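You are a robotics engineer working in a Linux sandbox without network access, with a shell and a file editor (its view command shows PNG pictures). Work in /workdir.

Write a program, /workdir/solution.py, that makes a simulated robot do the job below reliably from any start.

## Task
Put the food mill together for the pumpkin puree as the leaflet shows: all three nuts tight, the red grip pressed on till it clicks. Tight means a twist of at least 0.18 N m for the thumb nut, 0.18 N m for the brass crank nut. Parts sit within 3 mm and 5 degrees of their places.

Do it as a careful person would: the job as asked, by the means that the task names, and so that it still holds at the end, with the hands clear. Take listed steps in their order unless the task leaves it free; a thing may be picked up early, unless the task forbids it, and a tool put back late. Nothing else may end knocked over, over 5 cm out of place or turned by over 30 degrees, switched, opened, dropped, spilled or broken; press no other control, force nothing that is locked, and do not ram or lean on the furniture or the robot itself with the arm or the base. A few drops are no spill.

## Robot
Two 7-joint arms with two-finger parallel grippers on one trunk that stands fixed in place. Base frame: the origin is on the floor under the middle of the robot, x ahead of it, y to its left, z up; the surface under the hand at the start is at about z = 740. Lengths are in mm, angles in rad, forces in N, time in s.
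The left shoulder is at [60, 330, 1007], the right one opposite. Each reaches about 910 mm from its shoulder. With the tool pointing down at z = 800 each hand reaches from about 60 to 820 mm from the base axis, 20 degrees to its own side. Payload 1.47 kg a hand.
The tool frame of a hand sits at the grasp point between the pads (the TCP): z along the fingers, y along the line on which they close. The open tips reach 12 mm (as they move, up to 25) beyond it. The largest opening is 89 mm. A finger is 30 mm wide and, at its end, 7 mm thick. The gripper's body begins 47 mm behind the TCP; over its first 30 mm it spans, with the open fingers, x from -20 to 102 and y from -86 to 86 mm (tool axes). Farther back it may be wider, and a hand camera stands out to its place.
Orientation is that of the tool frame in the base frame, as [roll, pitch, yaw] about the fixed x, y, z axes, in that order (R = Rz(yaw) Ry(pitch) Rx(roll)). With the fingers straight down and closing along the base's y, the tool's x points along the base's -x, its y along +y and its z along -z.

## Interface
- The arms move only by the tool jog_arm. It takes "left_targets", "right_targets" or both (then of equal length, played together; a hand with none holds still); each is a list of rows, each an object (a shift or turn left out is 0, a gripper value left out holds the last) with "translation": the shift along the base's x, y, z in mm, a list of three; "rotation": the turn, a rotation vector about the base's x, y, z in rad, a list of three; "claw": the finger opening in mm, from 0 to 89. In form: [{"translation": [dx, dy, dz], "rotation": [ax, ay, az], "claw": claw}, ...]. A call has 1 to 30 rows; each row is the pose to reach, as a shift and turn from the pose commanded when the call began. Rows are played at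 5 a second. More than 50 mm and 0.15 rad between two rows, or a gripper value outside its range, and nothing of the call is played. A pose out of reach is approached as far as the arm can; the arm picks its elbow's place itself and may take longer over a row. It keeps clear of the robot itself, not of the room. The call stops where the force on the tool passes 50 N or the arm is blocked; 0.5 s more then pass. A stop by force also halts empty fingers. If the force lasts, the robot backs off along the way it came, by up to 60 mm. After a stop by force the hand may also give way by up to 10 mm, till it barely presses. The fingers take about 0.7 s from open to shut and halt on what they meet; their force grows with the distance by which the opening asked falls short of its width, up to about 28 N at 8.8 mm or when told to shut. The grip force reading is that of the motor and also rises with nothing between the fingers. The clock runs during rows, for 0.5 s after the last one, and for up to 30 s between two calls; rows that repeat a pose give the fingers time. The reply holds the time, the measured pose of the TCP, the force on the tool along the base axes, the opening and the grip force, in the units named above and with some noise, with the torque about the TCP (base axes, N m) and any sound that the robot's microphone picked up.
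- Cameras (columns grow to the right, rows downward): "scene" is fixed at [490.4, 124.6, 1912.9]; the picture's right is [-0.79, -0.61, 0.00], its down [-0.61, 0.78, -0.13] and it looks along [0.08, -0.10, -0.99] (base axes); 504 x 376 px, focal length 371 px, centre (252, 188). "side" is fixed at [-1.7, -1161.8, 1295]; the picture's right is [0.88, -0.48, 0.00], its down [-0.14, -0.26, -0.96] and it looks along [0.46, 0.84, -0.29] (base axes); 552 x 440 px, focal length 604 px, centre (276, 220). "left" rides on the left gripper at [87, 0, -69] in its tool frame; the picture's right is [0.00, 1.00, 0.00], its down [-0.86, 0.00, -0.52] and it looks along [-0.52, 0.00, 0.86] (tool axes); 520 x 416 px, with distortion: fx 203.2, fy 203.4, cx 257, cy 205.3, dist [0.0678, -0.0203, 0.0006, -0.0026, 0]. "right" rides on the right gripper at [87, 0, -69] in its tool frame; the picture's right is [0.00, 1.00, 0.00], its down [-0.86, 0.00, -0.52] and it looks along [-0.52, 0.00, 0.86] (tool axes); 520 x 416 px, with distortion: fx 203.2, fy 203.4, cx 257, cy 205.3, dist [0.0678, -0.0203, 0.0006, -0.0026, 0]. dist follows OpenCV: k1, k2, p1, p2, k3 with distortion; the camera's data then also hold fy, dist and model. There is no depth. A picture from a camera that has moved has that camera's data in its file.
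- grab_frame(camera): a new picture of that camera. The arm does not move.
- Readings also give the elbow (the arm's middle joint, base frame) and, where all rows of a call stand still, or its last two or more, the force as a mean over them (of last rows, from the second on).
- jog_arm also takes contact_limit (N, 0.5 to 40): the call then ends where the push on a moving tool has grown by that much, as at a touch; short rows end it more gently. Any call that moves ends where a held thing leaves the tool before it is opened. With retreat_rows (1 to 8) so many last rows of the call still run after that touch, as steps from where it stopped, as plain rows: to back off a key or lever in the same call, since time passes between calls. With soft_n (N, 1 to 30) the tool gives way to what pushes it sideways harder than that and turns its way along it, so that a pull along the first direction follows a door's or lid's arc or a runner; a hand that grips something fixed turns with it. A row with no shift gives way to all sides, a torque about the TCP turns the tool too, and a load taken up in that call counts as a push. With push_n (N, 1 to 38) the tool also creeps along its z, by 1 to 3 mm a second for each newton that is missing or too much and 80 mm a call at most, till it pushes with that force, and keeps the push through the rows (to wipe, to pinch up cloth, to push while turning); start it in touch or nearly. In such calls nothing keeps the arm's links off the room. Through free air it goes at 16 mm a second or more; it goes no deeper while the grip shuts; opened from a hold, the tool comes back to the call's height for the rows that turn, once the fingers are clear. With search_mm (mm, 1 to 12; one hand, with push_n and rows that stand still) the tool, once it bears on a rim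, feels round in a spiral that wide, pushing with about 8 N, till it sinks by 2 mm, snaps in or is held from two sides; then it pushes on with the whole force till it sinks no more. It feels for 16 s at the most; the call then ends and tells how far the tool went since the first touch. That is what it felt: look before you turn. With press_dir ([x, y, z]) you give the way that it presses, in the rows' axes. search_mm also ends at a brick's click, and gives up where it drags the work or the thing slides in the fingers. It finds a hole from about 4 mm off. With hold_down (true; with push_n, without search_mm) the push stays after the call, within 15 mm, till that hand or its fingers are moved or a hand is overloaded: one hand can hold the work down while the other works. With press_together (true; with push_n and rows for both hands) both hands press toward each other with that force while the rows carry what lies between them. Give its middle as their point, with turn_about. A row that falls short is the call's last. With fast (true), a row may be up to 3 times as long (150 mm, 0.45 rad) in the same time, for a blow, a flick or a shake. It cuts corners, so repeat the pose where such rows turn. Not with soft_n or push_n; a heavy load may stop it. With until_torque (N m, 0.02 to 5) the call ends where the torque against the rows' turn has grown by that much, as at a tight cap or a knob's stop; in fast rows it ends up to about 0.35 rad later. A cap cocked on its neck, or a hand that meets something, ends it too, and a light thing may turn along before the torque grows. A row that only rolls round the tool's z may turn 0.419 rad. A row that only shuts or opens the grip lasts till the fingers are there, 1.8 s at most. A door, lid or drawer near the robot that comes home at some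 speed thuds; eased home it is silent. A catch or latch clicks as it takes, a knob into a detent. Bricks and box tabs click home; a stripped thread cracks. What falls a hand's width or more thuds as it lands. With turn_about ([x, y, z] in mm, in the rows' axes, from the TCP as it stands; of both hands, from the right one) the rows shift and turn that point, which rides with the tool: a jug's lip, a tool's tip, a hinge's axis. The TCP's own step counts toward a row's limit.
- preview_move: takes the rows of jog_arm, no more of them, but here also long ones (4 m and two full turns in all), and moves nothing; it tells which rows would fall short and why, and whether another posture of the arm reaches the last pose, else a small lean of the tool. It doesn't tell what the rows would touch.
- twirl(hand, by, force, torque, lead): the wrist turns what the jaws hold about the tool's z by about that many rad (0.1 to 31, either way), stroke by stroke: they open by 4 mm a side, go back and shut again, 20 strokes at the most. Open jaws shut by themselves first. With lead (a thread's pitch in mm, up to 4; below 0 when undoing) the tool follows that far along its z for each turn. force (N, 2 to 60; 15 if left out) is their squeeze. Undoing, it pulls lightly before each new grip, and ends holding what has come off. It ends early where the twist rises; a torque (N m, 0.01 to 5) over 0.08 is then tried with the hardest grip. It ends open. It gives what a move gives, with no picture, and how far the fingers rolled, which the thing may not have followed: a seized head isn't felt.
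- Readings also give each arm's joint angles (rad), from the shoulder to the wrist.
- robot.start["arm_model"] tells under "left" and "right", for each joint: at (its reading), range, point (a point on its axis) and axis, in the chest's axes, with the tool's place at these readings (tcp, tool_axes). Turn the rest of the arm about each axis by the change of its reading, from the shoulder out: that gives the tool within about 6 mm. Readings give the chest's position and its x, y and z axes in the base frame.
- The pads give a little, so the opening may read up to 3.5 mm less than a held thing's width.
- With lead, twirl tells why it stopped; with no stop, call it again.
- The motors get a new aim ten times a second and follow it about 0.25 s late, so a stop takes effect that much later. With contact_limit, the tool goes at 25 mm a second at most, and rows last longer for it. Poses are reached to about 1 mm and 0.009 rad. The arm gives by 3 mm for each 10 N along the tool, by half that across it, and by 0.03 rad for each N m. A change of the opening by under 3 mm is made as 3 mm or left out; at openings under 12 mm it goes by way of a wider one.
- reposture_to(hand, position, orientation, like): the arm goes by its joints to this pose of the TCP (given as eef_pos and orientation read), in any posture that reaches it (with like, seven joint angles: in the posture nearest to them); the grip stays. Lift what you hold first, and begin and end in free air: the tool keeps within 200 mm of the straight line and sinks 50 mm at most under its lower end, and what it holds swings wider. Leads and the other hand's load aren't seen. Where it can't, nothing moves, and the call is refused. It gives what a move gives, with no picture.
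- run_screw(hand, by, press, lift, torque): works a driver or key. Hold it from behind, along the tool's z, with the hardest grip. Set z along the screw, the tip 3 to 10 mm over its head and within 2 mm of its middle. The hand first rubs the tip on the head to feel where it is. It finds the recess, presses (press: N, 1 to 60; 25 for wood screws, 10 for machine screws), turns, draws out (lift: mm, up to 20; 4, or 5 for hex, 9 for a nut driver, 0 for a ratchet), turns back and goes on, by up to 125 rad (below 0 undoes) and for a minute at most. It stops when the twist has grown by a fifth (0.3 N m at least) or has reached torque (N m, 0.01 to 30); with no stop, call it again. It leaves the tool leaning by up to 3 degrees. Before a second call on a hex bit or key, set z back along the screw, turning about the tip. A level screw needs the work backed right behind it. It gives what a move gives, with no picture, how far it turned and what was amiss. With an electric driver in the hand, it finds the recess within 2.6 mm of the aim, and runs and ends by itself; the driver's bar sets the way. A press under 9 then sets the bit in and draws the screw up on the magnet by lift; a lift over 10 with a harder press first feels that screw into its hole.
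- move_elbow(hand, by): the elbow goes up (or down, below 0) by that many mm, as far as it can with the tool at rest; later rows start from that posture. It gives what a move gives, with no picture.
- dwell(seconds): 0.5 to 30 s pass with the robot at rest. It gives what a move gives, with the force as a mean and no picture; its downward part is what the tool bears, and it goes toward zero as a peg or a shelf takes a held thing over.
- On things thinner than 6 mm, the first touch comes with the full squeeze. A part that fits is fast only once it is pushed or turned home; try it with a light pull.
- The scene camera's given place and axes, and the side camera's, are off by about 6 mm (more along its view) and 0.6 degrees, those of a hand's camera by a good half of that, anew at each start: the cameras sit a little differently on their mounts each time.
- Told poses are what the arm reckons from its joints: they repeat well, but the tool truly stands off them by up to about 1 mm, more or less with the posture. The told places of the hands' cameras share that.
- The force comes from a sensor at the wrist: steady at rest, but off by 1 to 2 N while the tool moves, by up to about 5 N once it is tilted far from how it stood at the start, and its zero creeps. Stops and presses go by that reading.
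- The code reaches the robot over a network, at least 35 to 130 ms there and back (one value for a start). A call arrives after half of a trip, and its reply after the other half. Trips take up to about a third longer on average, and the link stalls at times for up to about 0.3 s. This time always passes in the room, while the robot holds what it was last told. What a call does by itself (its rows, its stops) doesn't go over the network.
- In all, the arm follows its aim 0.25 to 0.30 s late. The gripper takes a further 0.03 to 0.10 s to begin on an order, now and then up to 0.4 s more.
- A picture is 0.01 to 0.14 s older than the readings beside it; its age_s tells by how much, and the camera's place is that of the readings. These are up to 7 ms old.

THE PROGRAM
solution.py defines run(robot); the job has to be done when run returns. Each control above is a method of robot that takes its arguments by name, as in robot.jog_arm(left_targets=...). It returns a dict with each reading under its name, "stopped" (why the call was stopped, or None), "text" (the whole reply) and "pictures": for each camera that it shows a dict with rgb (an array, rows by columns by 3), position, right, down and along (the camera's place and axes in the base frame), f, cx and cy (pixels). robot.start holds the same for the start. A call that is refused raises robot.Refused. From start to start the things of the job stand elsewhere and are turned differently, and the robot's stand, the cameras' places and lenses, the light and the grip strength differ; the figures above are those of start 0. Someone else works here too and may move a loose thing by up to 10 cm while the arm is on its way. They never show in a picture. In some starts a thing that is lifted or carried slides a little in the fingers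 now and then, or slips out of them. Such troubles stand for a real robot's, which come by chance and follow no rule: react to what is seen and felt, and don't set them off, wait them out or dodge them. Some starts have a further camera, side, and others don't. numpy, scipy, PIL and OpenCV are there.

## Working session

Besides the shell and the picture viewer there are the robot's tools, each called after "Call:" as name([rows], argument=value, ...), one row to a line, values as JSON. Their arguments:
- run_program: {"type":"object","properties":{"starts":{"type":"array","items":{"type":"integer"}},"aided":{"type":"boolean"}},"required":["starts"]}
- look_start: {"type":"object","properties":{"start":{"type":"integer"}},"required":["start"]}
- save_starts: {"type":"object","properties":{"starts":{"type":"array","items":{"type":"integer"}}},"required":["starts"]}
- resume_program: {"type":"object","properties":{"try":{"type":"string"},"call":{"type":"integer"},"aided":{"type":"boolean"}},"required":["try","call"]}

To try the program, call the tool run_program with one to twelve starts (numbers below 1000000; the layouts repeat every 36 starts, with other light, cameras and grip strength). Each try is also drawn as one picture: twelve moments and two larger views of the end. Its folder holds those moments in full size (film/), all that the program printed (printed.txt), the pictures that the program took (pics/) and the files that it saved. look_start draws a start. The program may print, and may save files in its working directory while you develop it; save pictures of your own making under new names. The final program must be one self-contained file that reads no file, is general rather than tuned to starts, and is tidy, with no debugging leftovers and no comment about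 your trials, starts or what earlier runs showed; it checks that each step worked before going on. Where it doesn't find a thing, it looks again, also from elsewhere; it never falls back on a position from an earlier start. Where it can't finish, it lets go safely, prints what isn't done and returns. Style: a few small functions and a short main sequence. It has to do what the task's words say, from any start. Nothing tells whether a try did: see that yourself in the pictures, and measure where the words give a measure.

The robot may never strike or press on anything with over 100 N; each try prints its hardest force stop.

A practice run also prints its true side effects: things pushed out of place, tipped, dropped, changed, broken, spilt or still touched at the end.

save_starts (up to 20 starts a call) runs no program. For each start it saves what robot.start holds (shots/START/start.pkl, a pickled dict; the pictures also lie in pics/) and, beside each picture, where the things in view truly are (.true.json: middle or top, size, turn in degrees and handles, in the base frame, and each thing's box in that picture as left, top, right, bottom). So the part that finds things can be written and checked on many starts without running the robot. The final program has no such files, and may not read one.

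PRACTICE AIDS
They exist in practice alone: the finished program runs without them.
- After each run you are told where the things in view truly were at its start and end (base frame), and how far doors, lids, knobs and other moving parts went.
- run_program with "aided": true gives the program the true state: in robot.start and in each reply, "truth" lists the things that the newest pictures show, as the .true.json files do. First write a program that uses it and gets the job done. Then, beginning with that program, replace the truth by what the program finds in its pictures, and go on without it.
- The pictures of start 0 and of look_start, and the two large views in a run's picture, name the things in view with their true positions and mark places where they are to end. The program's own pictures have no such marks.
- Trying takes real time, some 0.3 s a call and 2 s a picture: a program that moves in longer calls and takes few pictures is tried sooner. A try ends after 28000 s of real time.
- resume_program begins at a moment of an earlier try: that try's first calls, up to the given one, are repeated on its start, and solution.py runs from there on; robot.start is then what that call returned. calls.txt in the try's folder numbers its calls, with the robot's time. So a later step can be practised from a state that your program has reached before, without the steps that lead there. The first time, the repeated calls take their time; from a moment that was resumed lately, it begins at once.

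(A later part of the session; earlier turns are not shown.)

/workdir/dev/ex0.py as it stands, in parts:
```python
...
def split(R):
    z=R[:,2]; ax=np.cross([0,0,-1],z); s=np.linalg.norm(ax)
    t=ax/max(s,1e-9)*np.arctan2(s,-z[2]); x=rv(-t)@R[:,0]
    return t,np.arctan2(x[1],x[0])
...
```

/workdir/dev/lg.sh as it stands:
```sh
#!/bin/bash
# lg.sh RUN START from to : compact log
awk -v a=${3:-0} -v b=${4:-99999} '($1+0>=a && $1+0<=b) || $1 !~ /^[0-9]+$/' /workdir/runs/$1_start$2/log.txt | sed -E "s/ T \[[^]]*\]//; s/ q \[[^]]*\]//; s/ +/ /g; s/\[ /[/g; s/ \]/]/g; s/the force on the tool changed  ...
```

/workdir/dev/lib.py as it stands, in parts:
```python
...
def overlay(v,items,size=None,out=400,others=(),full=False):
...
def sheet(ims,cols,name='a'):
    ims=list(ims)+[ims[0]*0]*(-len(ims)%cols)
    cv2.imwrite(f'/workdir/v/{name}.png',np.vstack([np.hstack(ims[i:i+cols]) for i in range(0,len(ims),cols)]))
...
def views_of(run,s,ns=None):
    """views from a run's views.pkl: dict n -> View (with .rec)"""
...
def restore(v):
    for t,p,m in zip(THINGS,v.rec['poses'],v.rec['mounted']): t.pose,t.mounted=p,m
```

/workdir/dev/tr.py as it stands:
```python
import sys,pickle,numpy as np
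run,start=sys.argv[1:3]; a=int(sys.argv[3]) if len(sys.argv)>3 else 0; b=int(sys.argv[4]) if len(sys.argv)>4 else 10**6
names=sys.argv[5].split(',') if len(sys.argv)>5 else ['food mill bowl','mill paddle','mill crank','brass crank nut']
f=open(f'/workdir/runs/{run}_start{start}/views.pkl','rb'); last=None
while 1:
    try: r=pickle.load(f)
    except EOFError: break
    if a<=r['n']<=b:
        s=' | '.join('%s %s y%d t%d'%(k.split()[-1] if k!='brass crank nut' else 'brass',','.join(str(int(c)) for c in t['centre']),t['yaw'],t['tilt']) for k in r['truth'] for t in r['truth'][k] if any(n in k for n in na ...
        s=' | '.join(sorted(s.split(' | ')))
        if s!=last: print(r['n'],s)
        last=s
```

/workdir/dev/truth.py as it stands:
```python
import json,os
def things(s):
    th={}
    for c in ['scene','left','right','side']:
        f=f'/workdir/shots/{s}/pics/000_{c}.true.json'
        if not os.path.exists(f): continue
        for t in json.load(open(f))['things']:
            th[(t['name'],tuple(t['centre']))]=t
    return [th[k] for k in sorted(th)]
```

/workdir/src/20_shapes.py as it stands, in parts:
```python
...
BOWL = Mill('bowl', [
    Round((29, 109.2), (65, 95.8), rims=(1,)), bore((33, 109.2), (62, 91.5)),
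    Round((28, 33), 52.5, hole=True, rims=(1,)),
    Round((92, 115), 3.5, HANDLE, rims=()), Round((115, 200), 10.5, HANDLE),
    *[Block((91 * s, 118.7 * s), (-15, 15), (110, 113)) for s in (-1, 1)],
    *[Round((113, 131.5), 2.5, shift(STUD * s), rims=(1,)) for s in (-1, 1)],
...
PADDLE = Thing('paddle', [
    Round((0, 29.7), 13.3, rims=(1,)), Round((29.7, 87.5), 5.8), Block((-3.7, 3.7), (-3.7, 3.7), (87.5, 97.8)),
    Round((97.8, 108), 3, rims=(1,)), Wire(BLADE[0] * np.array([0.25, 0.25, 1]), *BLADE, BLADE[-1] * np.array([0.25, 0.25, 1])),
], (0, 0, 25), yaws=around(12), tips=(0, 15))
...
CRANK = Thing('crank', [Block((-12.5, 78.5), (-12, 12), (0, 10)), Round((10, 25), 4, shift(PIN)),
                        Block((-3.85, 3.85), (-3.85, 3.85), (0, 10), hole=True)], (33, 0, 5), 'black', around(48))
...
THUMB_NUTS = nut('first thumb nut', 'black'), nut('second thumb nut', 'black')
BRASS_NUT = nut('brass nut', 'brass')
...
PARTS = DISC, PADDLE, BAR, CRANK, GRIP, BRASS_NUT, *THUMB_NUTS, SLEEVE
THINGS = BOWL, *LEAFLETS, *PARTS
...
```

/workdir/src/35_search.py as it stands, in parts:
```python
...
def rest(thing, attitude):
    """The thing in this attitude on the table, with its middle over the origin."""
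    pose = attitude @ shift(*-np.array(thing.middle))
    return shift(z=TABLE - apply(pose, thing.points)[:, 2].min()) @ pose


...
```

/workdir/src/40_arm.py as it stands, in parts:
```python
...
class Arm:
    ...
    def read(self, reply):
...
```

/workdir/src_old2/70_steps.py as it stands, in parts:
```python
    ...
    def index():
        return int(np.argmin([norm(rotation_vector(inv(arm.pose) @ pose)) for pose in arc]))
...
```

```bash
cd /workdir; cat dev/lib.py; cat > dev/t1.py <<'E'
exec(open('/workdir/dev/lib.py').read())
V=views_of('018',9,[355,357,360,368,375,400,402])
print(V.keys())
E
grep 'look' runs/018_start9/log.txt | awk '$1>=351 && $1<=402 {printf "%s ",$1}'
```

```text
import sys,glob,pickle,time,types
sys.path.insert(0,'/workdir/dev')
exec(''.join(open(f).read() for f in sorted(glob.glob('/workdir/src/[1-8]*.py'))))
np.set_printoptions(precision=2,suppress=True,linewidth=200)
from truth import things
def fake(): return types.SimpleNamespace(camera_error=np.eye(4),gap=89,pose=None)
class FA:
    def __init__(s): s.camera_error=np.eye(4); s.gap=89
def load(f,gap=None):
    S=pickle.load(open(f,'rb')); A={'left':FA(),'right':FA()}; V={}
    for k,p in S.items():
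        if p['cam'] not in A: continue
        a=A[p['cam']]; a.pose=shift(*p['pose'][0]); a.pose[:3,:3]=p['pose'][1]; a.gap=p.get('gap',(gap or {}).get(k,89))
        V[k]=View(p,a)
    return V,A
def overlay(v,items,size=None,out=400,others=(),full=False):
    us=[v.project(apply(M,shown_edges(t,M,v,[o for o in others if o is not t])[:,:3])) for t,M in items]; u=np.vstack(us)
    im=v.lens['rgb'][...,::-1].copy()
    if full:
        s=full; A=np.array([[s,0,(s-1)/2],[0,s,(s-1)/2]],float); sz=(int(520*s),int(416*s))
        im[(v.clear==0)&(cv2.dilate(v.clear,np.ones((3,3)))>0)]=(255,0,0)
    else:
        c=v.project(apply(items[0][1],items[0][0].middle)); size=size or (np.abs(u-c).max()*2+16 if len(u) else 60); s=out/size; sz=(out,out)
        A=np.array([[s,0,out/2-c[0]*s],[0,s,out/2-c[1]*s]])
    im=cv2.warpAffine(im,A,sz,flags=cv2.INTER_CUBIC)
    for q in u*s+A[:,2]: cv2.circle(im,tuple(np.round(q*8).astype(int)),6 if full else 9,(0,255,0),-1,cv2.LINE_AA,3)
    return im
def sheet(ims,cols,name='a'):
    ims=list(ims)+[ims[0]*0]*(-len(ims)%cols)
    cv2.imwrite(f'/workdir/v/{name}.png',np.vstack([np.hstack(ims[i:i+cols]) for i in range(0,len(ims),cols)]))
def true_bowl(s):
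    t=[t for t in things(s) if t['name']=='food mill bowl'][0]
    return shift(*t['centre'][:2],740)@turn(z=radians(t['yaw']))@shift(25.5,-11)
def show(M): return '%s rv%s'%(M[:3,3],np.degrees(rotation_vector(M)))
def views_of(run,s,ns=None):
    """views from a run's views.pkl: dict n -> View (with .rec)"""
    f=open(f'/workdir/runs/{run}_start{s}/views.pkl','rb'); V={}; A={'left':FA(),'right':FA()}
    while True:
        try: r=pickle.load(f)
        except EOFError: break
        if ns is not None and r['n'] not in ns: continue
        p=dict(r['picture']); p['rgb']=cv2.imdecode(p['rgb'],1); a=FA(); a.pose=r['pose']; a.gap=r['gap']; a.camera_error=r['error']
        v=View(p,a); v.rec=r; V[r['n']]=v
    return V
def restore(v):
    for t,p,m in zip(THINGS,v.rec['poses'],v.rec['mounted']): t.pose,t.mounted=p,m
351 355 357 360 366 368 373 375 380 382 391 400 402 
```

```bash
cd /workdir; export OMP_NUM_THREADS=1 OPENBLAS_NUM_THREADS=1; cat > dev/t1.py <<'E'
exec(open('/workdir/dev/lib.py').read())
V=views_of('018',9,[355,357,360,361,368,375,400,402,391])
restore(V[360]); P=CRANK.pose
ims=[overlay(V[n],[(CRANK,P)],size=110,out=330) for n in (355,357,360)]
restore(V[375]); 
ims+= [cv2.resize(overlay(V[n],[(PADDLE,V[n].rec['poses'][THINGS.index(PADDLE)])],others=[t for t in PARTS if t.mounted]+[BOWL],full=1.0)[20:350,95:425],(330,330)) for n in (368,375,400)]
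sheet(ims,3)
E
python3 dev/t1.py
```

```text
(no output)
```

View /workdir/v/a.png

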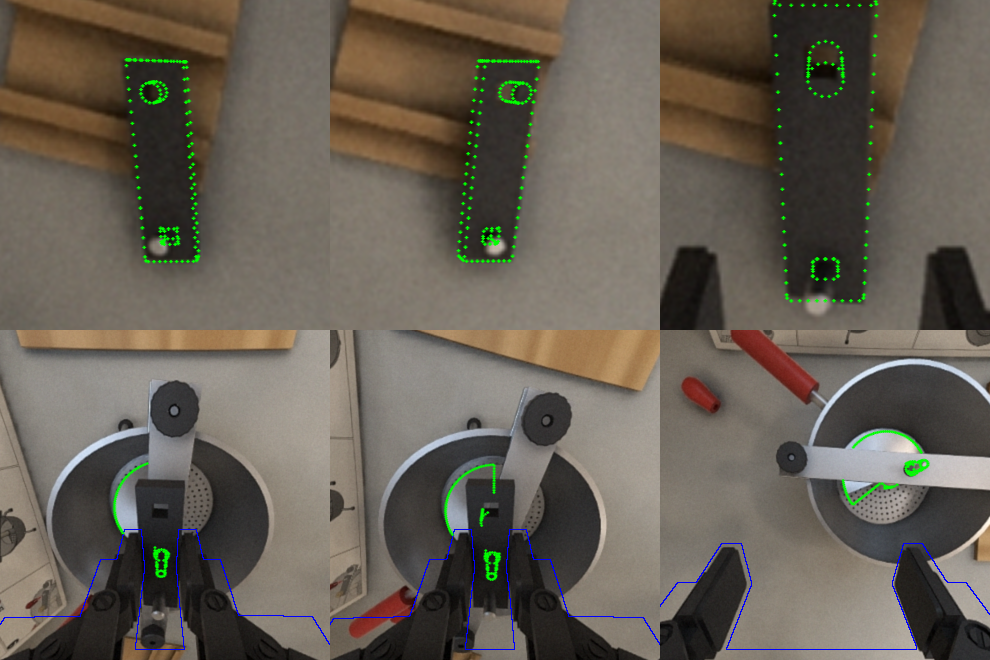

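```bash
cd /workdir; cat > dev/seg.sh <<'E'
#!/bin/bash
# seg.sh RUN START from to : log without looks, repostures and tracebacks
/workdir/dev/lg.sh $1 $2 $3 $4 | grep -E '^ *[0-9]+ t' | grep -v -E "look| rep |${X:-zzzz}" | sed -E 's/ Ey [-0-9.]+//; s/, / /g; s/\["stopped in row [0-9]+ \([a-z]+ hand\): //; s/ t[0-9]+ / /; s/refit_//'
E
chmod +x dev/seg.sh; s=16; grep FAILED runs/018_start16/log.txt | cut -c1-100; a=$(grep '> assemble sleeve' runs/018_start$s/log.txt | head -1 | awk '{print $1}'); W=170 X='refit_mill|load match' dev/seg.sh 018 16 $a $((a+60))
```

```text
 120 t271 w732     FAILED in insert the sleeve does not go onto its seat
 120 t271 w732    FAILED in carry the sleeve does not go onto its seat
 191 t403 w989     FAILED in pick the fingers missed the first thumb nut
 191 t403 w989    FAILED in carry the fingers missed the first thumb nut
 440 t878 w1918     FAILED in insert the crank does not go onto its seat
 440 t878 w1918    FAILED in carry the crank does not go onto its seat
 543 t1062 w2210     FAILED in set_crank the fingers missed the crank
 85 = part m0.58/247 paddle [644.6 -114.9 829.8] y-85.0 t1.0 ERR [2.6 2.1 -0.2] (y-85 t0)
 85 = sits True paddle
 85 = assemble DONE paddle
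 85 > assemble sleeve
 85 > locate sleeve
 86 . r 2 [627. -117. 941.8] [-179.6 -0.2 -24.2] F [-0.1 -0.4 0.4] g 29.9 
 88 . r 2 [399.9 -60.4 930.3] [179.8 -16.8 -0.1] F [-0.1 -0.4 0.4] g 88.7 
 91 = find 0.75 sleeve [424.8 -140.3 762.1] y3.7 t0.7 ERR [0.8 1.7 -0.9] (y57 t0)
 91 = stand_upright sleeve [424.9 -140.5 762.1] y3.7 t0.0 ERR [0.9 1.5 -0.9] (y57 t0)
 91 = plan_carry 0.67 right lean 0>0 yaw 79>20 goal [629.3 -115.6 806.]
 91 > pick sleeve
 93 . r 2 [424.3 -140.8 846.3] [179.9 -0.1 78.7] F [0.1 -0.6 0.2] g 39.4 
 95 . r 17 {cl: 4} [425.4 -140.8 791.9] [-179.7 0.2 78.7] F [-0.2 -0.7 0.3] g 39.4 
 96 . r 2 [425.4 -140.9 792.] [-179.7 0.2 78.7] F [-0.2 -0.5 0.4] g 20.4 
 96 = pick m0.58 gap 20.4 sleeve [424.9 -140.6 762.4] y3.7 t0.0 ERR [0.9 1.4 -0.6] (y57 t0)
 96 > insert 
 97 . r 4 [425.4 -140.9 888.4] [-179.7 0.2 78.7] F [-0.1 -0.4 0.1] g 20.4 
 99 . r 2 [628.6 -116.4 961.8] [-179.9 0.1 19.9] F [0.1 -0.1 -0.6] g 20.4 
 100 = load from [0.4 -0.2 53.1] moved [-0.2 -0.1 -0.2] [-0.3 0.3 -0.] sleeve [628.4 -115.8 932.4] y-55.2 t0.6 ERR [0.4 1.2 -1.6] (y-3 t1)
 100 = part m0.63/251 paddle [644.3 -114.5 829.9] y-84.6 t0.9 ERR [2.3 2.5 -0.1] (y-85 t0)
 101 . r 7 {cl: 4} [629.6 -116.7 943.1] [-179.3 0.3 20.5] F [0.0 -0.3 0.1] g 20.4 
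 102 = load from [0.2 -0.4 52.9] moved [0.5 0.1 -0.1] [-0.1 -0.1 0.] sleeve [629.7 -115.7 913.8] y-54.5 t0.1 ERR [0.7 2.3 -1.2] (y-2 t0)
 102 = part m0.68/225 paddle [644.8 -114.9 829.8] y-84.8 t1.1 ERR [2.8 2.1 -0.2] (y-85 t0)
 103 . r 2 [629.7 -116.6 942.8] [-179.4 0.8 20.5] F [0.1 -0.7 -0.1] g 20.4 
 104 . r 27 {cl: 4} [630.1 -116.4 914.8] [-179.4 0.8 20.5] F [0.0 -0.3 0.1] g 20.4 TOUCH
 105 . r 3 {'push_n': 6 'search_mm': 3} [628.4 -117. 914.7] [-179.3 0.2 19.6] F [0.5 -0.7 5.1] g 20.4 ['the right tool went since the first touch: [-2.3
 105 = lower False above 55.9
 106 . r 5 [627.4 -116.8 952.7] [-179.3 0.6 20.3] F [-0.1 -0.8 -0.4] g 20.4 
 107 = load from [0.7 -0.2 52.8] moved [-0.3 0.1 -0.1] [0. -0.2 0.] sleeve [627.2 -116.1 923.4] y-54.8 t0.4 ERR [1.2 1.9 -0.6] (y-2 t0)
 107 = part m0.64/248 paddle [644.8 -114.7 829.7] y-85.8 t1.3 ERR [2.8 2.3 -0.3] (y-86 t0)
 108 . r 4 {cl: 4} [630.4 -116.2 942.1] [-179.2 0.2 19.5] F [-0.1 -0.5 0.0] g 20.4 
 109 = load from [0.4 -0.1 52.8] moved [-0.2 -0.3 -0.1] [0. 0. -0.] sleeve [630.1 -115.2 912.9] y-55.5 t0.1 ERR [1.1 1.8 -1.1] (y-3 t0)
 109 = part m0.67/225 paddle [644.8 -114.4 829.6] y-85.9 t1.3 ERR [2.8 2.6 -0.4] (y-86 t0)
 110 . r 2 [630.4 -116.2 942.3] [-179.2 0.2 19.] F [-0.3 -0.5 0.3] g 20.4 
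 111 . r 27 {cl: 4} [630.4 -116.3 914.7] [-179.2 0.2 19.] F [-0.1 -0.3 0.6] g 20.4 TOUCH
 112 . r 3 {'push_n': 6 'search_mm': 3} [628.8 -116.9 914.8] [-179.4 -0.4 18.2] F [0.9 -0.7 5.4] g 20.4 ['the right tool went since the first touch: [-2
 112 = lower False above 56.1
 113 . r 5 [627.3 -117.2 952.6] [-179.6 0.2 18.7] F [-0.1 -0.6 0.2] g 20.4 
 114 = load from [0.2 -0.3 52.7] moved [0.5 -0.1 -0.] [0.2 -0.1 0.] sleeve [627.6 -116.2 923.4] y-56.4 t0.2 ERR [1.6 1.8 -0.6] (y-4 t0)
 114 = part m0.62/247 paddle [645.1 -114.4 829.6] y-85.1 t1.4 ERR [3.1 2.6 -0.4] (y-85 t0)
 115 . r 4 {cl: 4} [630.2 -116.9 942.5] [-179.6 0.1 20.1] F [0.2 -0.5 0.2] g 20.4 
 116 = load from [0.7 -0.5 52.7] moved [-0.2 0.2 -0.] [0. -0.1 0.] sleeve [630.4 -116.1 913.3] y-54.9 t0.1 ERR [1.4 1.9 -0.7] (y-2 t0)
 116 = part m0.66/226 paddle [644.9 -114.4 829.5] y-85.0 t1.4 ERR [2.9 2.6 -0.5] (y-85 t0)
 117 . r 2 [629.8 -115.9 942.4] [-179.6 0.1 20.1] F [0.0 -0.4 0.0] g 20.4 
 118 . r 27 {cl: 4} [629.8 -116.1 914.8] [-179.5 -0.2 20.1] F [0.0 -0.8 0.6] g 20.4 TOUCH
 119 . r 3 {'push_n': 6 'search_mm': 3} [630.1 -117.9 914.8] [-179.1 -0.4 19.] F [-0.4 0.5 5.8] g 20.4 ['the right tool went since the first touch: [-0.
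 119 = lower False above 56.1
 120 . r 5 [628.8 -119.7 952.9] [-179.2 0.1 20.] F [0.4 -0.1 0.2] g 20.4 
 120 FAILED in insert the sleeve does not go onto its seat
 120 FAILED in carry the sleeve does not go onto its seat
 121 . l 3 [310.2 329.7 1060.1] [-180. 0.2 0.1] F [-0.1 -0.2 -0.2] g 88.7 
 121 > set_down 
 122 . r 2 [629.3 -119.6 968.] [-179.2 0.1 20.] F [0.1 -0.3 0.0] g 20.4 
 124 . r 3 [425.6 -141.7 817.4] [-179.5 -0.2 78.9] F [-0.1 -0.5 0.2] g 20.4 
 125 = load from [0.5 -0.3 52.7] moved [-0.6 0.4 0.1] [0.3 -0.3 0.] sleeve [425.5 -141.5 788.1] y3.8 t0.4 ERR [0.5 1.5 -0.9] (y56 t0)
 126 . r 15 {cl: 3} [426.5 -140.7 791.8] [-179.8 -0.4 78.9] F [-0.1 -0.5 0.8] g 20.4 TOUCH
 127 . r 3 [425.3 -141.2 792.] [-179.8 -0.4 78.9] F [0.1 -0.5 0.1] g 38.4 
 128 . r 3 [425.5 -141.1 792.2] [-179.8 -0.4 78.9] F [0.3 -0.4 0.2] g 56.4 
 129 . r 3 [425.4 -141.2 860.2] [-179.9 -0.5 78.9] F [0.2 -0.4 0.3] g 56.4 
 132 . r 2 [557.8 -195.9 929.2] [-179.9 -25.9 0.3] F [0.2 -0.4 0.2] g 88.4 
 135 = part m0.17/146 sleeve [630. -115.3 829.5] y-84.9 t0.0 ERR [205. 26.7 66.5] (y56 t0)
 135 = sits False sleeve
 135 > locate sleeve
 139 = find 0.75 sleeve [425.7 -140.1 762.6] y3.3 t0.8 ERR [0.7 1.9 -0.4] (y56 t0)
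 139 = stand_upright sleeve [425.7 -140.3 762.7] y3.3 t0.0 ERR [0.7 1.7 -0.3] (y56 t0)
 139 = plan_carry 0.42 right lean 0>0 yaw 93>95 goal [630. -115.3 806.]
 139 > pick sleeve
 141 . r 2 [425.7 -140.9 847.1] [179.9 -0.3 93.2] F [0.2 -0.5 0.3] g 40.5 
 143 . r 17 {cl: 4} [426.1 -140.2 792.3] [179.9 -0.3 93.2] F [-0.1 -0.5 0.6] g 40.5 
 144 . r 2 [426. -140.3 792.3] [180. -0.3 93.2] F [-0.2 -0.4 0.5] g 21.8 
 144 = pick m0.51 gap 21.8 sleeve [425.7 -140.4 763.] y3.3 t0.0 ERR [0.7 1.6 0.] (y56 t0)
 144 > insert 
 145 . r 4 [426.2 -140.3 887.8] [179.9 -0.3 93.2] F [0.0 -0.4 0.2] g 21.8 
```

```bash
cd /workdir; export W=150 X='refit_mill|load match'; echo 16; dev/seg.sh 018 16 178 192; echo 12; a=$(grep '> assemble first' runs/018_start12/log.txt | head -1 | awk '{print $1}'); dev/seg.sh 018 12 $a 999 | grep -E 'find|plan|cl: 4|FAILED in pick'; echo 35;  a=$(grep '> assemble brass' runs/018_start35/log.txt | head -1 | awk '{print $1}'); dev/seg.sh 018 35 $a 999 | grep -E -A1 'find|plan|cl: 4' | grep -v -E '^--|stand_up|> pick'
```

```text
16
 178 . l 5 [626. -77.5 925.6] [179.9 -0.4 -86.5] F [-0.1 -0.4 0.1] g 46.2 
 179 = part m0.59/89 cross bar [627.7 -117.6 856.3] y-86.4 t0.1 ERR [-0.3 0.4 -0.7] (y-87 t0)
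 179 = sits True cross bar
 179 = assemble DONE cross bar
 179 > assemble first thumb nut
 179 > locate first thumb nut
 180 . l 2 [623.9 -76.5 948.] [179.9 -0.5 -86.5] F [-0.4 -0.3 0.2] g 46.2 
 183 . r 2 [618.9 -270.2 931.3] [179.9 -26.1 0.] F [0.3 -0.6 0.3] g 88.7 
 186 = find 0.75 first thumb nut [689.9 -349.2 753.6] y-5.6 t5.3 ERR [0.9 1.8 -1.4] (y169 t0)
 186 = stand_upright first thumb nut [690. -349.3 754.2] y-5.6 t0.0 ERR [1. 1.7 -0.8] (y169 t0)
 186 = plan_carry 0.77 right lean 8>8 yaw -6>4 goal [634.3 -222.6 866.8]
 186 > pick first thumb nut
 188 . r 3 [680.2 -348.5 830.8] [-179.7 -7.8 -5.8] F [-0.1 -0.8 0.4] g 43.5 
 190 . r 18 {cl: 4} [687.8 -349.4 774.6] [179.9 -8. -5.2] F [0.0 -0.6 0.4] g 43.2 
 191 . r 2 [687.6 -349.4 774.5] [179.9 -8. -5.2] F [0.1 -0.7 0.7] g 0.0 
 191 FAILED in pick the fingers missed the first thumb nut
 191 FAILED in carry the fingers missed the first thumb nut
 192 . l 3 [310.1 329.9 1059.9] [-180. 0.1 0.1] F [0.0 -0.4 0.1] g 64.3 
12
 141 = find 0.71 first thumb nut [648.6 -257.1 743.7] y-0.3 t0.6 ERR [-0.4 1.9 -3.3] (y-89 t0)
 141 = plan_carry 1.12 right lean 0>0 yaw 75>30 goal [666.5 -67.4 866.8]
 145 . r 17 {cl: 4} [649.1 -256.8 771.5] [-179.9 0. 74.7] F [-0.3 -0.2 1.2] g 43.2 TOUCH
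 145 FAILED in pick something is in the way beside the first thumb nut
 161 = find 0.69 first thumb nut [648.7 -256.9 744.2] y-1.5 t2.8 ERR [-0.3 2.1 -2.8] (y-89 t0)
 161 = plan_carry 1.22 right lean 0>0 yaw -46>30 goal [666. -67.3 866.8]
 165 . r 17 {cl: 4} [649.6 -257.7 771.7] [180. 0.1 -46.6] F [-0.5 -0.3 0.2] g 42.3 TOUCH
 165 FAILED in pick something is in the way beside the first thumb nut
 181 = find 0.69 first thumb nut [648.5 -257.2 745.1] y0.6 t1.4 ERR [-0.5 1.8 -1.9] (y-89 t0)
 181 = plan_carry 1.18 right lean 0>0 yaw 16>30 goal [666. -67.2 866.8]
 185 . r 17 {cl: 4} [648.9 -257.6 771.7] [180. -0.2 15.7] F [-0.5 -0.6 0.2] g 42.9 TOUCH
 185 FAILED in pick something is in the way beside the first thumb nut
 201 = find 0.72 first thumb nut [648.9 -257.1 744.1] y2.7 t3.5 ERR [-0.1 1.9 -2.9] (y-89 t0)
 201 = plan_carry 2.32 right lean 0>0 yaw -12>30 goal [666. -67.4 866.8]
 205 . r 17 {cl: 4} [649.3 -257.7 771.7] [-179.9 -0.2 -12.2] F [-0.8 -0.8 0.6] g 43.2 TOUCH
 205 FAILED in pick something is in the way beside the first thumb nut
35
 444 = find 0.38 brass nut [823.7 -286.7 746.7] y-14.2 t13.7 ERR [1.7 -3.7 -0.3] (y-145 t0)
 444 = plan_carry 2.07 right lean 11>16 yaw -118>33 goal [516.7 -28.7 879.]
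 449 . r 16 {cl: 4} [817.4 -286.7 779.3] [-176.3 9.3 -119.6] F [0.3 0.3 -0.1] g 42.9 ['right hand out of reach approached as far as 
 450 . r 2 [817.3 -286.6 779.5] [-176.3 9.3 -119.6] F [-0.1 -0.1 0.0] g 0.0 
 463 = find 0.35 brass nut [832.8 -288. 747.8] y0.8 t15.5 ERR [1.8 -4. 0.8] (y-145 t0)
 463 = plan_carry 2.13 right lean 13>16 yaw -118>33 goal [518.5 -30.6 879.]
 467 . r 18 {cl: 4} [822.7 -287.8 791.3] [-173.9 8.1 -118.8] F [0.1 -0.1 0.0] g 43.2 ['right hand out of reach approached as far as 
 468 . r 2 [822.6 -287.7 790.9] [-173.9 8. -118.8] F [0.3 -0.1 0.0] g 0.0 
 481 = find 0.32 brass nut [832.1 -286.1 744.] y-9.5 t3.0 ERR [1.1 -2.1 -3.] (y-145 t0)
 482 . r 2 [749.9 -366.6 965.1] [-180. -28.3 -0.1] F [0.3 -0.2 -0.4] g 88.8 
 503 = find 0.32 brass nut [831.3 -286.5 745.2] y-3.9 t5.7 ERR [0.3 -2.5 -1.8] (y-145 t0)
 503 = find 0.46 red grip [692. 22. 747.5] y-2.8 t84.8 ERR [1. -1. -5.5] (y156 t84)
 505 . r 2 [694.2 -330.4 944.3] [179.9 -26. 0.2] F [0.0 0.0 -0.1] g 88.8 
 508 = find 0.45 brass nut [835. -286.4 739.7] y12.8 t13.8 ERR [4. -2.4 -7.3] (y-145 t0)
 508 = plan_carry none
 512 = plan_carry none
 512 = plan_carry none
 512 FAILED in carry the brass nut lies where no hand can take it
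```

```bash
cd /workdir; export OMP_NUM_THREADS=1; awk '$1>=446 && $1<=450' runs/018_start35/log.txt | grep ' \. ' | sed -E 's/ +/ /g' | cut -c1-420;  python3 dev/tr.py 018 16 183 215 thumb; cat > dev/t1.py <<'E'
exec(open('/workdir/dev/lib.py').read())
ims=[]
for s,ns,t in ((12,(141,144),THUMB_NUTS[0]),(16,(186,189),THUMB_NUTS[0]),(35,(444,448),BRASS_NUT)):
    V=views_of('018',s,range(ns[0]-1,ns[1]+2)); print(list(V))
    ks=list(V); restore(V[ks[-1]]); P=t.pose
    ims+=[overlay(V[n],[(t,P)],size=150,out=300) for n in (ks[0],ks[-1])]
sheet([ims[i] for i in (0,2,4,1,3,5)],3)
E
python3 dev/t1.py
```

```text
 446 t770 w1652 . r rep [ 809.7 -286.6 864.4] [-170.7 6.1 -117.2] F [0.3, 0.6, 0.4] T [-0.07, 0.05, -0.04] g 88.8 q [ 0.1 1. -0. 0.8 0. 1.1 2.1] Ey -311.9 
 447 t771 w1654 . r 2 [ 808.5 -286.9 821.2] [-170.8 5.6 -117.6] F [0.8, 0.0, -1.4] T [0.01, 0.08, -0.02] g 42.9 q [ 0.1 1.1 -0. 0.9 0. 1. 2.1] Ey -311.0 
 449 t775 w1659 . r 16 {'contact_limit': 4} [ 817.4 -286.7 779.3] [-176.3 9.3 -119.6] F [0.3, 0.3, -0.1] T [-0.03, 0.05, -0.01] g 42.9 q [0. 1.4 0. 0.4 0.1 1.2 2.1] Ey -322.0 ['right hand out of reach, approached as far as the arm can: row 14 (row 14: the arm is stretched; short by 5.0 mm and 0.017 rad)']
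 450 t776 w1661 . r 2 [ 817.3 -286.6 779.5] [-176.3 9.3 -119.6] F [-0.1, -0.1, 0.0] T [0.03, 0.03, -0.01] g 0.0 q [0. 1.4 0. 0.4 0.1 1.2 2.1] Ey -322.0 
184 nut 463,-277,750 y7 t23 | nut 689,-351,755 y169 t0
198 nut 464,-275,749 y9 t16 | nut 622,-361,755 y169 t0
213 nut 464,-275,749 y9 t16 | nut 632,-223,905 y116 t0
215 nut 464,-275,749 y9 t16 | nut 634,-222,887 y117 t5
[141, 144]
[186, 189]
[444, 448]
```

View /workdir/v/a.png

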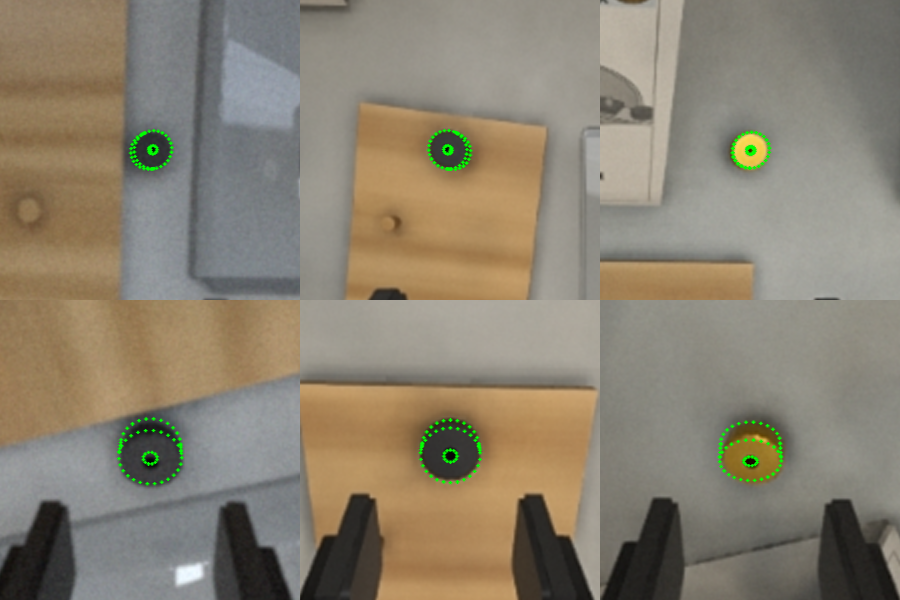

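```bash
cd /workdir; export W=170 X='refit_mill|load match'; echo 34; dev/seg.sh 018 34 466 484; python3 dev/tr.py 018 34 461 493 brass,'mill crank',paddle; echo 1; dev/seg.sh 018 1 250 266; python3 dev/tr.py 018 1 250 280 thumb; dev/seg.sh 018 1 319 326
```

```text
34
 468 = find 0.71 brass nut [606.2 -358.8 745.6] y-10.2 t16.8 ERR [1.2 0.2 -1.4] (y72 t0)
 468 = stand_upright brass nut [606.2 -358.8 745.6] y-10.2 t16.8 ERR [1.2 0.2 -1.4] (y72 t0)
 468 = plan_carry 1.21 right lean 3>16 yaw -101>23 goal [636.6 -51.7 879.]
 468 > pick brass nut
 470 . r 2 [601.4 -359.8 821.4] [-177.2 0.6 -100.7] F [-0.3 0.1 -0.3] g 42.7 
 472 . r 17 {cl: 4} [606.8 -358.3 767.1] [-178. -9.8 -101.8] F [0.2 -1.3 1.7] g 42.7 
 473 . r 2 [605.8 -356.9 768.1] [-178.2 -9.7 -101.7] F [-1.5 0.2 4.0] g 25.9 
 473 = pick m0.62 gap 25.9 brass nut [606. -360. 745.1] y-11.4 t6.4 ERR [1. -1. -1.9] (y72 t0)
 473 > insert 
 474 . r 4 [605.6 -357.9 864.9] [-178.1 -9.8 -101.8] F [-0.3 -0.1 -0.8] g 25.9 
 476 . r 2 [631.7 -54.2 939.6] [179.9 -15.7 23.] F [-0.5 -0.1 -0.4] g 25.9 
 477 = load from [-2.9 -0.1 30.4] moved [0.7 0.4 -0.5] [-0.1 5.4 -0.] brass nut [636.7 -52.4 917.7] y113.0 t5.3 ERR [0.7 -0.4 -2.3] (y-164 t6)
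 477 = part m0.72/104 paddle [649.8 -59.8 829.] y-117.5 t0.4 ERR [1.8 -1.8 -1.] (y-116 t0)
 478 . r 7 {cl: 4} [632.7 -53.3 919.6] [179.7 -10.2 17.8] F [-0.3 -0.1 -0.5] g 25.9 
 479 = load from [-2.2 0.3 29.9] moved [0.5 -0.1 0.] [-0. -0.1 -0.] brass nut [636.2 -52.5 897.3] y107.7 t0.4 ERR [1.2 -0.5 -1.7] (y-169 t2)
 479 = part m0.71/103 paddle [648.5 -62.6 829.] y-128.5 t0.6 ERR [0.5 -4.6 -1.] (y-116 t0)
 480 . r 3 [632.9 -53. 919.9] [179.8 -10.7 6.1] F [-0.4 -0.1 -0.7] g 25.9 
 481 . r 7 {cl: 4} [631.9 -53. 907.8] [179.9 -10.3 6.1] F [-1.0 0.2 -6.4] g 25.7 TOUCH
 481 = lower True above -0.9
 482 . r 3 [633.2 -53. 911.4] [-180. -10.7 6.1] F [-0.4 -0.1 -0.1] g 43.7 
 482 = insert 
 483 . r 5 [633. -53.2 956.6] [-180. -10.7 6.1] F [-0.4 -0.1 -0.4] g 43.7 
 484 = part m0.17/59 brass nut [636. -53.1 886.5] y-128.6 t0.0 ERR [-60. 0.9 87.5] (y63 t63)
 484 = sits False brass nut
 484 FAILED in carry the brass nut is not seen on its seat
461 brass 605,-359,747 y72 t0 | crank 623,-82,874 y-111 t2 | paddle 648,-58,830 y-116 t0
477 brass 636,-52,920 y-164 t6 | crank 623,-82,874 y-111 t2 | paddle 648,-58,830 y-116 t0
479 brass 635,-52,899 y-169 t2 | crank 623,-82,874 y-111 t2 | paddle 648,-58,830 y-116 t0
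484 brass 696,-54,799 y63 t63 | crank 621,-83,874 y-114 t2 | paddle 647,-59,830 y-118 t1
1
 251 . l 3 [544.5 -166. 820.4] [-179.9 0. -127.5] F [0.7 0.0 -0.1] g 43.2 
 253 . l 17 {cl: 4} [545.7 -166.5 765.2] [180. 0. -127.] F [0.3 -0.1 0.2] g 43.2 
 254 . l 2 [545.7 -166.4 765.2] [180. 0. -127.] F [0.3 -0.2 0.1] g 24.4 
 254 = pick m0.59 gap 24.4 second thumb nut [545.5 -166.7 743.5] y-7.4 t0.0 ERR [0.5 0.3 -3.5] (y-102 t0)
 254 > insert 
 255 . l 5 [546. -166.2 905.9] [180. 0. -127.] F [0.4 -0.3 -0.1] g 24.4 
 258 . l 2 [668.6 43.3 925.3] [-179.7 -0.1 -32.2] F [0.7 0.0 -0.2] g 24.4 
 259 = load from [0.4 -0. 29.2] moved [-0.9 1. -0.1] [0.2 -0.3 -0.] second thumb nut [667.8 42.8 903.7] y87.4 t0.6 ERR [-2.2 -0.2 -4.3] (y-7 t1)
 260 . l 7 {cl: 4} [670.9 42.6 906.8] [179.8 -0.1 -31.7] F [0.6 0.1 -0.1] g 24.4 
 261 = load from [-0.5 0.9 29.1] moved [-0.1 0.1 -0.1] [0.1 -0.1 0.] second thumb nut [669.9 41.9 885.3] y87.9 t0.3 ERR [-2.1 -0.1 -3.7] (y-7 t1)
 262 . l 2 [670.8 42.8 906.6] [179.3 -0.1 -31.7] F [0.7 0.1 0.1] g 24.4 
 263 . l 7 {cl: 4} [671. 42.8 897.] [179.3 -0.1 -31.7] F [0.4 0.0 0.6] g 24.4 TOUCH
 263 = lower True above 1.2
 264 . l 3 [671.1 42.8 897.] [179.3 -0.3 -31.7] F [0.7 -0.1 0.2] g 42.3 ['heard: thud']
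 264 = insert 
 265 . l 5 [670.8 43.3 942.1] [179.3 -0.3 -31.7] F [0.5 0.0 0.2] g 42.1 
 266 = part m0.06/60 second thumb nut [669.9 41.6 874.3] y-92.1 t0.0 ERR [8.9 209.6 7.3] (y-57 t0)
 266 = sits False second thumb nut
 266 FAILED in carry the second thumb nut is not seen on its seat
252 nut 545,-167,747 y-102 t0 | nut 661,-168,867 y-57 t0
259 nut 661,-168,867 y-57 t0 | nut 670,43,908 y-7 t1
261 nut 661,-168,867 y-57 t0 | nut 672,42,889 y-7 t1
266 nut 485,222,752 y143 t90 | nut 661,-168,867 y-57 t0
 319 = load from [-17.5 0.7 22.1] moved [-4. 0.4 -0.2] [0. -0.4 0.2] second thumb nut [668. 44.2 900.6] y72.3 t0.3 ERR [0. -1.8 -2.4] (y-142 t2)
 320 . l 6 {cl: 4} [654.9 52.5 902.6] [177.7 -80.1 -29.9] F [1.7 0.3 0.6] g 24.4 
 321 = load from [-21.5 1.1 21.9] moved [0.1 -0.2 -0.] [-0. -0.5 -0.2] second thumb nut [669.5 42. 885.2] y72.9 t0.8 ERR [0.5 -1. -2.8] (y-141 t2)
 322 . l 2 [653.9 52.5 901.7] [177.5 -80.9 -29.5] F [1.8 0.5 0.6] g 24.4 
 323 . l 6 {cl: 4} [654.5 53.3 887.8] [177.6 -81. -29.6] F [2.5 0.7 1.2] g 24.4 TOUCH
 323 = lower True above -3.6
 324 . l 3 [654.5 53.2 887.8] [178.3 -80.9 -30.2] F [2.0 0.2 0.9] g 42.3 
 324 = insert 
 325 . l 5 [654.5 53.6 933.] [178.3 -80.9 -30.2] F [2.1 0.2 0.8] g 42.3 
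 326 = part m0.63/59 second thumb nut [667.8 43.7 874.2] y-91.8 t0.1 ERR [-1.2 -0.3 1.2] (y-142 t0)
 326 = sits True second thumb nut
 326 > fasten_bar 
 326 > screw left arc 37 pitch 0
```

```bash
cd /workdir; export W=210; for s in 1 35 23; do echo == $s; grep FAILED runs/018_start$s/log.txt | sed -E 's/ +/ /g; s/ t[0-9]+ w[0-9]+//' | awk '!s[$1]++' | cut -c1-100; a=$(grep 'FAILED in screw the hand was stopped' runs/018_start$s/log.txt | head -1 | awk '{print $1}'); [ -n "$a" ] && awk -v a=$a '$1>=a-2 && $1<=a' runs/018_start$s/log.txt | grep ' \. ' | sed -E 's/ +/ /g' | cut -c1-330; done; python3 dev/tr.py 018 23 0 999 bowl | tail -8;  python3 dev/tr.py 018 35 0 999 bowl | tail -8
```

```text
== 1
 234 FAILED in pick the second thumb nut is not where it was
 266 FAILED in carry the second thumb nut is not seen on its seat
 419 FAILED in screw the bowl is not where it was
 467 FAILED in screw the hand was stopped while it turned a nut
 465 t810 w1705 . l 5 [673.2 44.8 887.1] [-179.8 0. 35.7] F [-4.1, 2.6, 4.0] T [0.14, 0.24, 0.01] g 24.4 q [ 0.5 0.8 -0.2 1.1 0.1 1.3 1. ] Ey 210.1 
 466 t812 w1710 . l 6 [673.3 47.6 885.6] [180. 0. -47.5] F [2.4, 3.8, 0.3] T [0.07, 0.07, 0.12] g 24.8 q [ 0.4 0.8 0.1 1.1 -0.1 1.2 -0.4] Ey 231.9 
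 467 t813 w1713 . l 4 [673.4 48. 885.5] [179.7 0.3 -86.3] F [1.7, 2.4, 0.3] T [0.03, 0.04, 0.02] g 0.0 q [ 0.3 0.8 0.2 1.1 -0.2 1.3 -1. ] Ey 241.0 ['stopped in row 4 (left hand): the held thing left the tool; the commanded pose is now the measured one']
== 35
 365 FAILED in screw the hand was stopped while it turned a nut
 450 FAILED in pick the fingers missed the brass nut
 468 FAILED in pick the fingers missed the brass nut
 512 FAILED in carry the brass nut lies where no hand can take it
 363 t643 w1441 . l 5 [387.3 -22.9 886.5] [-179.9 -0.3 -24.4] F [0.9, -0.9, 0.2] T [0.1, 0.05, 0.01] g 26.1 q [ 0.7 0.1 0.1 2.1 -0. 0.9 0.4] Ey 266.9 
 364 t645 w1446 . l 5 [385.3 -22.7 884.9] [179.8 0.2 -93.2] F [-3.3, 1.8, 1.9] T [-0.11, 0.05, -0.02] g 24.0 q [ 0.6 0.1 0.2 2.1 -0. 0.9 -0.8] Ey 268.1 
 365 t647 w1453 . l 6 [382.8 -21.6 884. ] [-179.9 -0.2 -176.5] F [-0.2, -0.1, 0.6] T [-0.01, 0.15, -0.03] g 0.0 q [ 0.6 0.1 0.2 2.1 -0. 0.9 -2.2] Ey 270.1 ['stopped in row 6 (left hand): the held thing left the tool; the commanded pose is now the measured one']
== 23
 49 FAILED in insert the sieve disc slipped out of the fingers
 165 FAILED in insert the cross bar slipped out of the fingers
 318 FAILED in pick the second thumb nut is not where it was
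 416 FAILED in screw the hand was stopped while it turned a nut
 414 t746 w1648 . l 5 [612.4 101.7 885.8] [-179.8 0. -23.2] F [-0.6, 4.9, 0.7] T [0.25, -0.16, -0.02] g 24.5 q [ 0.3 0.5 0.1 1.6 -0. 1. 0. ] Ey 264.0 
 415 t748 w1653 . l 6 [611.7 101.3 885.1] [ 179.9 -0.1 -115. ] F [0.4, 2.8, 0.1] T [-0.03, -0.2, 0.1] g 24.5 q [ 0.1 0.5 0.3 1.6 -0.2 1.1 -1.5] Ey 286.8 
 416 t750 w1657 . l 4 [612.2 101.2 884.2] [-179.8 0.1 -160.7] F [2.0, 1.5, 0.5] T [-0.03, -0.08, 0.02] g 0.0 q [ 0. 0.5 0.4 1.6 -0.3 1.1 -2.3] Ey 299.8 ['stopped in row 4 (left hand): the held thing left the tool; the commanded pose is now the measured one']
5 bowl 627,15,806 y-90 t0
307 bowl 627,12,806 y-91 t0
5 bowl 469,-3,806 y7 t0
274 bowl 471,-3,806 y8 t0
372 bowl 492,-13,806 y-9 t0
414 bowl 492,-13,806 y-10 t0
```

```bash
cd /workdir; export W=150 X='refit_mill|load match'; for s in 23 27; do for a in $(grep 'FAILED in carry.*slipped' runs/018_start$s/log.txt | awk '{print $1}'); do echo == $s $a; dev/lg.sh 018 $s $((a-3)) $a | grep -E '^ *[0-9]+ t' | grep ' \. '; done; done; grep -h -o "heard: [a-z ,]*" runs/018_*/log.txt | sort | uniq -c; grep -H "heard: thud" runs/018_*/log.txt | cut -c1-60
```

```text
== 23 49
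 47 t101 . l 17 {cl: 4} [449.1 171. 776.2] [179.9 -7.8 -15.1] F [0.0, 0.3, -0.2] g 35.6 Ey 293.0 
 48 t102 . l 2 [449. 170.9 776.2] [179.9 -7.8 -15.1] F [-0.3, 0.3, 0.3] g 18.0 Ey 293.0 
 49 t104 . l 4 [449.5 171.2 871.9] [179.9 -7.9 -15.1] F [-0.2, 0.2, 0.0] g 0.0 Ey 322.1 ['stopped in row 4 (left hand): the held thing left the tool; 
== 23 165
 163 t322 . l 17 {cl: 4} [572.2 363. 778.6] [-179.7 -0.1 3.8] F [-0.2, 0.3, -0.1] g 45.5 Ey 340.0 
 164 t324 . l 2 [572.7 363.3 780.] [-179.7 -0.2 3.7] F [0.2, -0.5, 2.3] g 28.1 Ey 341.0 
 165 t325 . l 3 [572.7 363.5 860.5] [-179.6 0.2 3.8] F [-0.2, 0.8, 0.0] g 0.0 Ey 337.7 ['stopped in row 3 (left hand): the held thing left the tool; t
== 27 166
 164 t338 . l 17 {cl: 4} [547.1 380.8 779.1] [-179.9 -0.1 -1.4] F [-0.5, -0.1, 0.0] g 45.6 Ey 346.0 
 165 t339 . l 2 [547.1 380.7 779.1] [-179.9 -0.1 -1.4] F [-0.1, -0.4, 0.2] g 27.9 Ey 346.0 
 166 t341 . l 3 [547.2 380. 861.1] [-179.9 -0.1 -1.4] F [-0.6, -0.7, -0.1] g 0.0 Ey 340.9 ['stopped in row 3 (left hand): the held thing left the tool
== 27 430
 428 t800 . r 17 {cl: 4} [587.4 -253.1 774.9] [180. -8. 19.5] F [-0.4, 0.3, -0.2] g 42.3 Ey -309.2 
 429 t802 . r 2 [587.4 -253. 775.4] [180. -8. 19.5] F [-0.3, 0.8, 0.9] g 25.5 Ey -309.0 
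 430 t803 . r 4 [586.5 -253.5 873.5] [179.9 -8. 19.5] F [-0.8, 0.7, -0.7] g 0.0 Ey -314.9 ['stopped in row 4 (right hand): the held thing left the too
      2 heard: snap
      1 heard: thud
runs/018_start1/log.txt: 264 t473 w1066     . l 3  [671.1  4
```

```bash
cd /workdir; cat > dev/tq.py <<'E'
import re,sys,glob,numpy as np
from scipy.spatial.transform import Rotation as R
for f in sorted(glob.glob(f'/workdir/runs/{sys.argv[1]}_start*/log.txt')):
    on=False
    for l in open(f):
        if '> screw' in l: on=True; seq=[]; head=l.split('> screw')[1].strip(); last=None; tot=0; rest=np.zeros(6); first=None
        elif on and ('= screw' in l or 'FAILED in screw' in l):
            on=False; print(f.split('/')[-2][9:],head.replace(' arc','').replace(' pitch',''),'@%.0f'%(first or -1),' '.join(seq[:int(sys.argv[2]) if len(sys.argv)>2 else 16]),'/%d'%len(seq))
        elif on and ' . ' in l and ' F [' in l:
            m=re.search(r'\[([^\]]*)\] \[([^\]]*)\] F \[([^\]]*)\] T \[([^\]]*)\] g ([\d.]+)',l)
            p,o,F,T=(np.array(x.replace(',',' ').split(),float) for x in m.groups()[:4]); g=float(m.group(5))
            M=R.from_euler('xyz',o,degrees=True).as_matrix()
            if g>30: rest=np.r_[F,T]; last=None; continue
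            if last is not None:
                d=-R.from_matrix(M@last.T).as_rotvec()[2]; tot+=d
                tq=T[2]-rest[5]+np.cross(-M[:,2]*15.7,F-rest[:3])[2]/1000
                if (tq>0.075 and tot>20) or seq: 
                    first=first or tot
                    seq.append('%d'%round(tq*100))
            last=M
E
python3 dev/tq.py 018
```

```text
1 right 37 0 @40 19 18 16 12 32 /5
1 left 37 0 @40 10 4 25 7 -11 -4 8 12 10 6 18 -3 6 20 0 2 /18
1 left 37 0 @-1  /0
16 right 37 0 @39 33 /1
16 left 37 0 @38 23 31 /2
16 right 37 0 @-1  /0
2 right 37 0 @40 17 -3 -10 -7 -3 4 12 23 11 13 8 40 /12
2 left 37 0 @40 17 23 34 /3
2 left 37 0 @-1  /0
23 right 37 0 @38 13 55 /2
23 left 37 0 @38 8 27 8 -5 7 -1 /6
27 right 37 0 @38 23 32 /2
27 left 37 0 @38 17 33 /2
27 left 23 0 @39 10 14 15 17 19 0 22 33 /8
34 right 37 0 @38 16 19 6 30 20 3 14 29 18 -7 -13 -3 26 13 12 13 /23
34 left 37 0 @41 12 2 -6 0 8 28 23 11 11 -4 8 12 18 14 -5 1 /21
34 left 37 0 @-1  /0
35 left 37 0 @38 20 10 -3 -7 -8 6 30 26 /8
35 left 37 0 @38 9 11 6 3 2 /5
35 left 37 0 @-1  /0
7 right 37 0 @40 9 36 /2
7 left 37 0 @38 11 13 40 /3
7 right 37 0 @-1  /0
7 left 18 24 @-1  /0
9 right 37 0 @38 12 25 -5 8 1 27 15 18 4 35 /10
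9 left 37 0 @40 25 20 -4 6 32 /5
9 left 37 0 @-1  /0
```

```bash
cd /workdir; grep -l until_torque dev/*.py src_old*/* runs/*/solution.py 2>/dev/null | head -20; grep -h "until_torque" runs/01[3-7]_start*/log.txt runs/01[0-7]_start*/printed.txt 2>/dev/null | sed -E "s/ q \[[^]]*\]//; s/ Ey [-0-9.]+//; s/ +/ /g; s/\[ /[/g; s/ \]/]/g" | grep -i -E "stopped" | cut -c1-260 | awk 'NR%3==0' | head -24
```

```text
src_old2/70_steps.py
runs/010_start36/solution.py
runs/015_start0/solution.py
runs/015_start1/solution.py
runs/015_start4/solution.py
runs/015_start9/solution.py
runs/016_start0/solution.py
runs/017_start0/solution.py
runs/017_start12/solution.py
runs/017_start16/solution.py
runs/017_start23/solution.py
runs/017_start28/solution.py
runs/017_start7/solution.py
 252 t530 w934 . r 7 {'until_torque': 0.25} [664.8 -64.3 888.1] [179.9 0.1 -66.2] F [-2.6, -0.4, -0.3] T [0.13, -0.04, 0.0] g 24.1 ['stopped in row 3 (right hand): the torque grew by the amount asked; the commanded pose is now the measured one']
 212 t456 w802 . r 30 {'until_torque': 0.25} [635.6 -224.7 888.5] [-179.7 -0.1 145.4] F [-1.1, -1.7, 0.5] T [0.05, 0.02, -0.08] g 25.5 ['stopped in row 3 (right hand): the torque grew by the amount asked; the commanded pose is now the measured one']
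 230 t499 w849 . r 30 {'until_torque': 0.25} [605.4 -177.8 887.6] [-179.8 0. 152.3] F [1.4, 0.0, -0.1] T [-0.07, 0.07, -0.05] g 25.2 ['stopped in row 2 (right hand): the torque grew by the amount asked; the commanded pose is now the measured one']
```

```bash
cd /workdir; grep -h -i -A1 "twirl\| twi " runs/016_start0/log.txt runs/00*/printed.txt 2>/dev/null | sed -E "s/ q \[[^]]*\]//; s/ Ey [-0-9.]+//; s/ +/ /g; s/\[ /[/g; s/ \]/]/g" | cut -c1-420 | head -12; sed -n '/^def strokes/,/^def screw(/p' src_old2/70_steps.py
```

```text
(no output)
```

```bash
cd /workdir; grep -n -B12 -A14 until_torque src_old2/70_steps.py | cut -c1-150 | head -60; cat runs/016_start0/printed.txt | sed -E "s/ +/ /g; s/\[ /[/g; s/ \]/]/g" | cut -c1-330 | tail -32
```

```text
141-    return np.linalg.solve(np.eye(2) - motion[:2, :2], motion[:2, 3])
142-
143-
144-def stroke(arm, arc, stride, push, torque):
145-    """Goes back along the arc, grips and turns along it; tells how far, and whether the torque was reached."""
146-    def index():
147-        return int(np.argmin([norm(rotation_vector(inv(arm.pose) @ pose)) for pose in arc]))
148-    arm.follow([*arc[index():0:-stride], arc[0]])
149-    rest = arm.force[2]
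150-    if not arm.shut_on(NUT_HOLD.width):
151-        raise Failed('the nut is not between the fingers')
152-    pushed = shift(z=-GIVE * push) @ arc
153:    stopped = arm.play([*pushed[:-1:stride], pushed[-1]], until_torque=torque)
154-    turned = index() * 0.133
155-    arm.let_go(NUT_HOLD.width + 12, rest)
156-    return turned, bool(stopped)
157-
158-
159-def run_down(arms, nut, push):
160-    """Spins the nut down most of its thread; gives the arm and its arc."""
161-    ground = Ground(known(nut))
162-    (worth, arc), arm = max(((turning_arc(arm, nut, ground), arm) for arm in arms), key=lambda plan: plan[0][0])
163-    if not worth:
164-        raise Failed(f'no hand can turn the {nut.name}')
165-    arc, left = take_stand(arm, nut, arc), 30
166-    while left > 0.5:
167-        turned, seated = stroke(arm, arc[:int(left / 0.133) + 2], 3 if tilt(arc[0] @ DOWN) < 0.01 else 1, push, 0.12)
```

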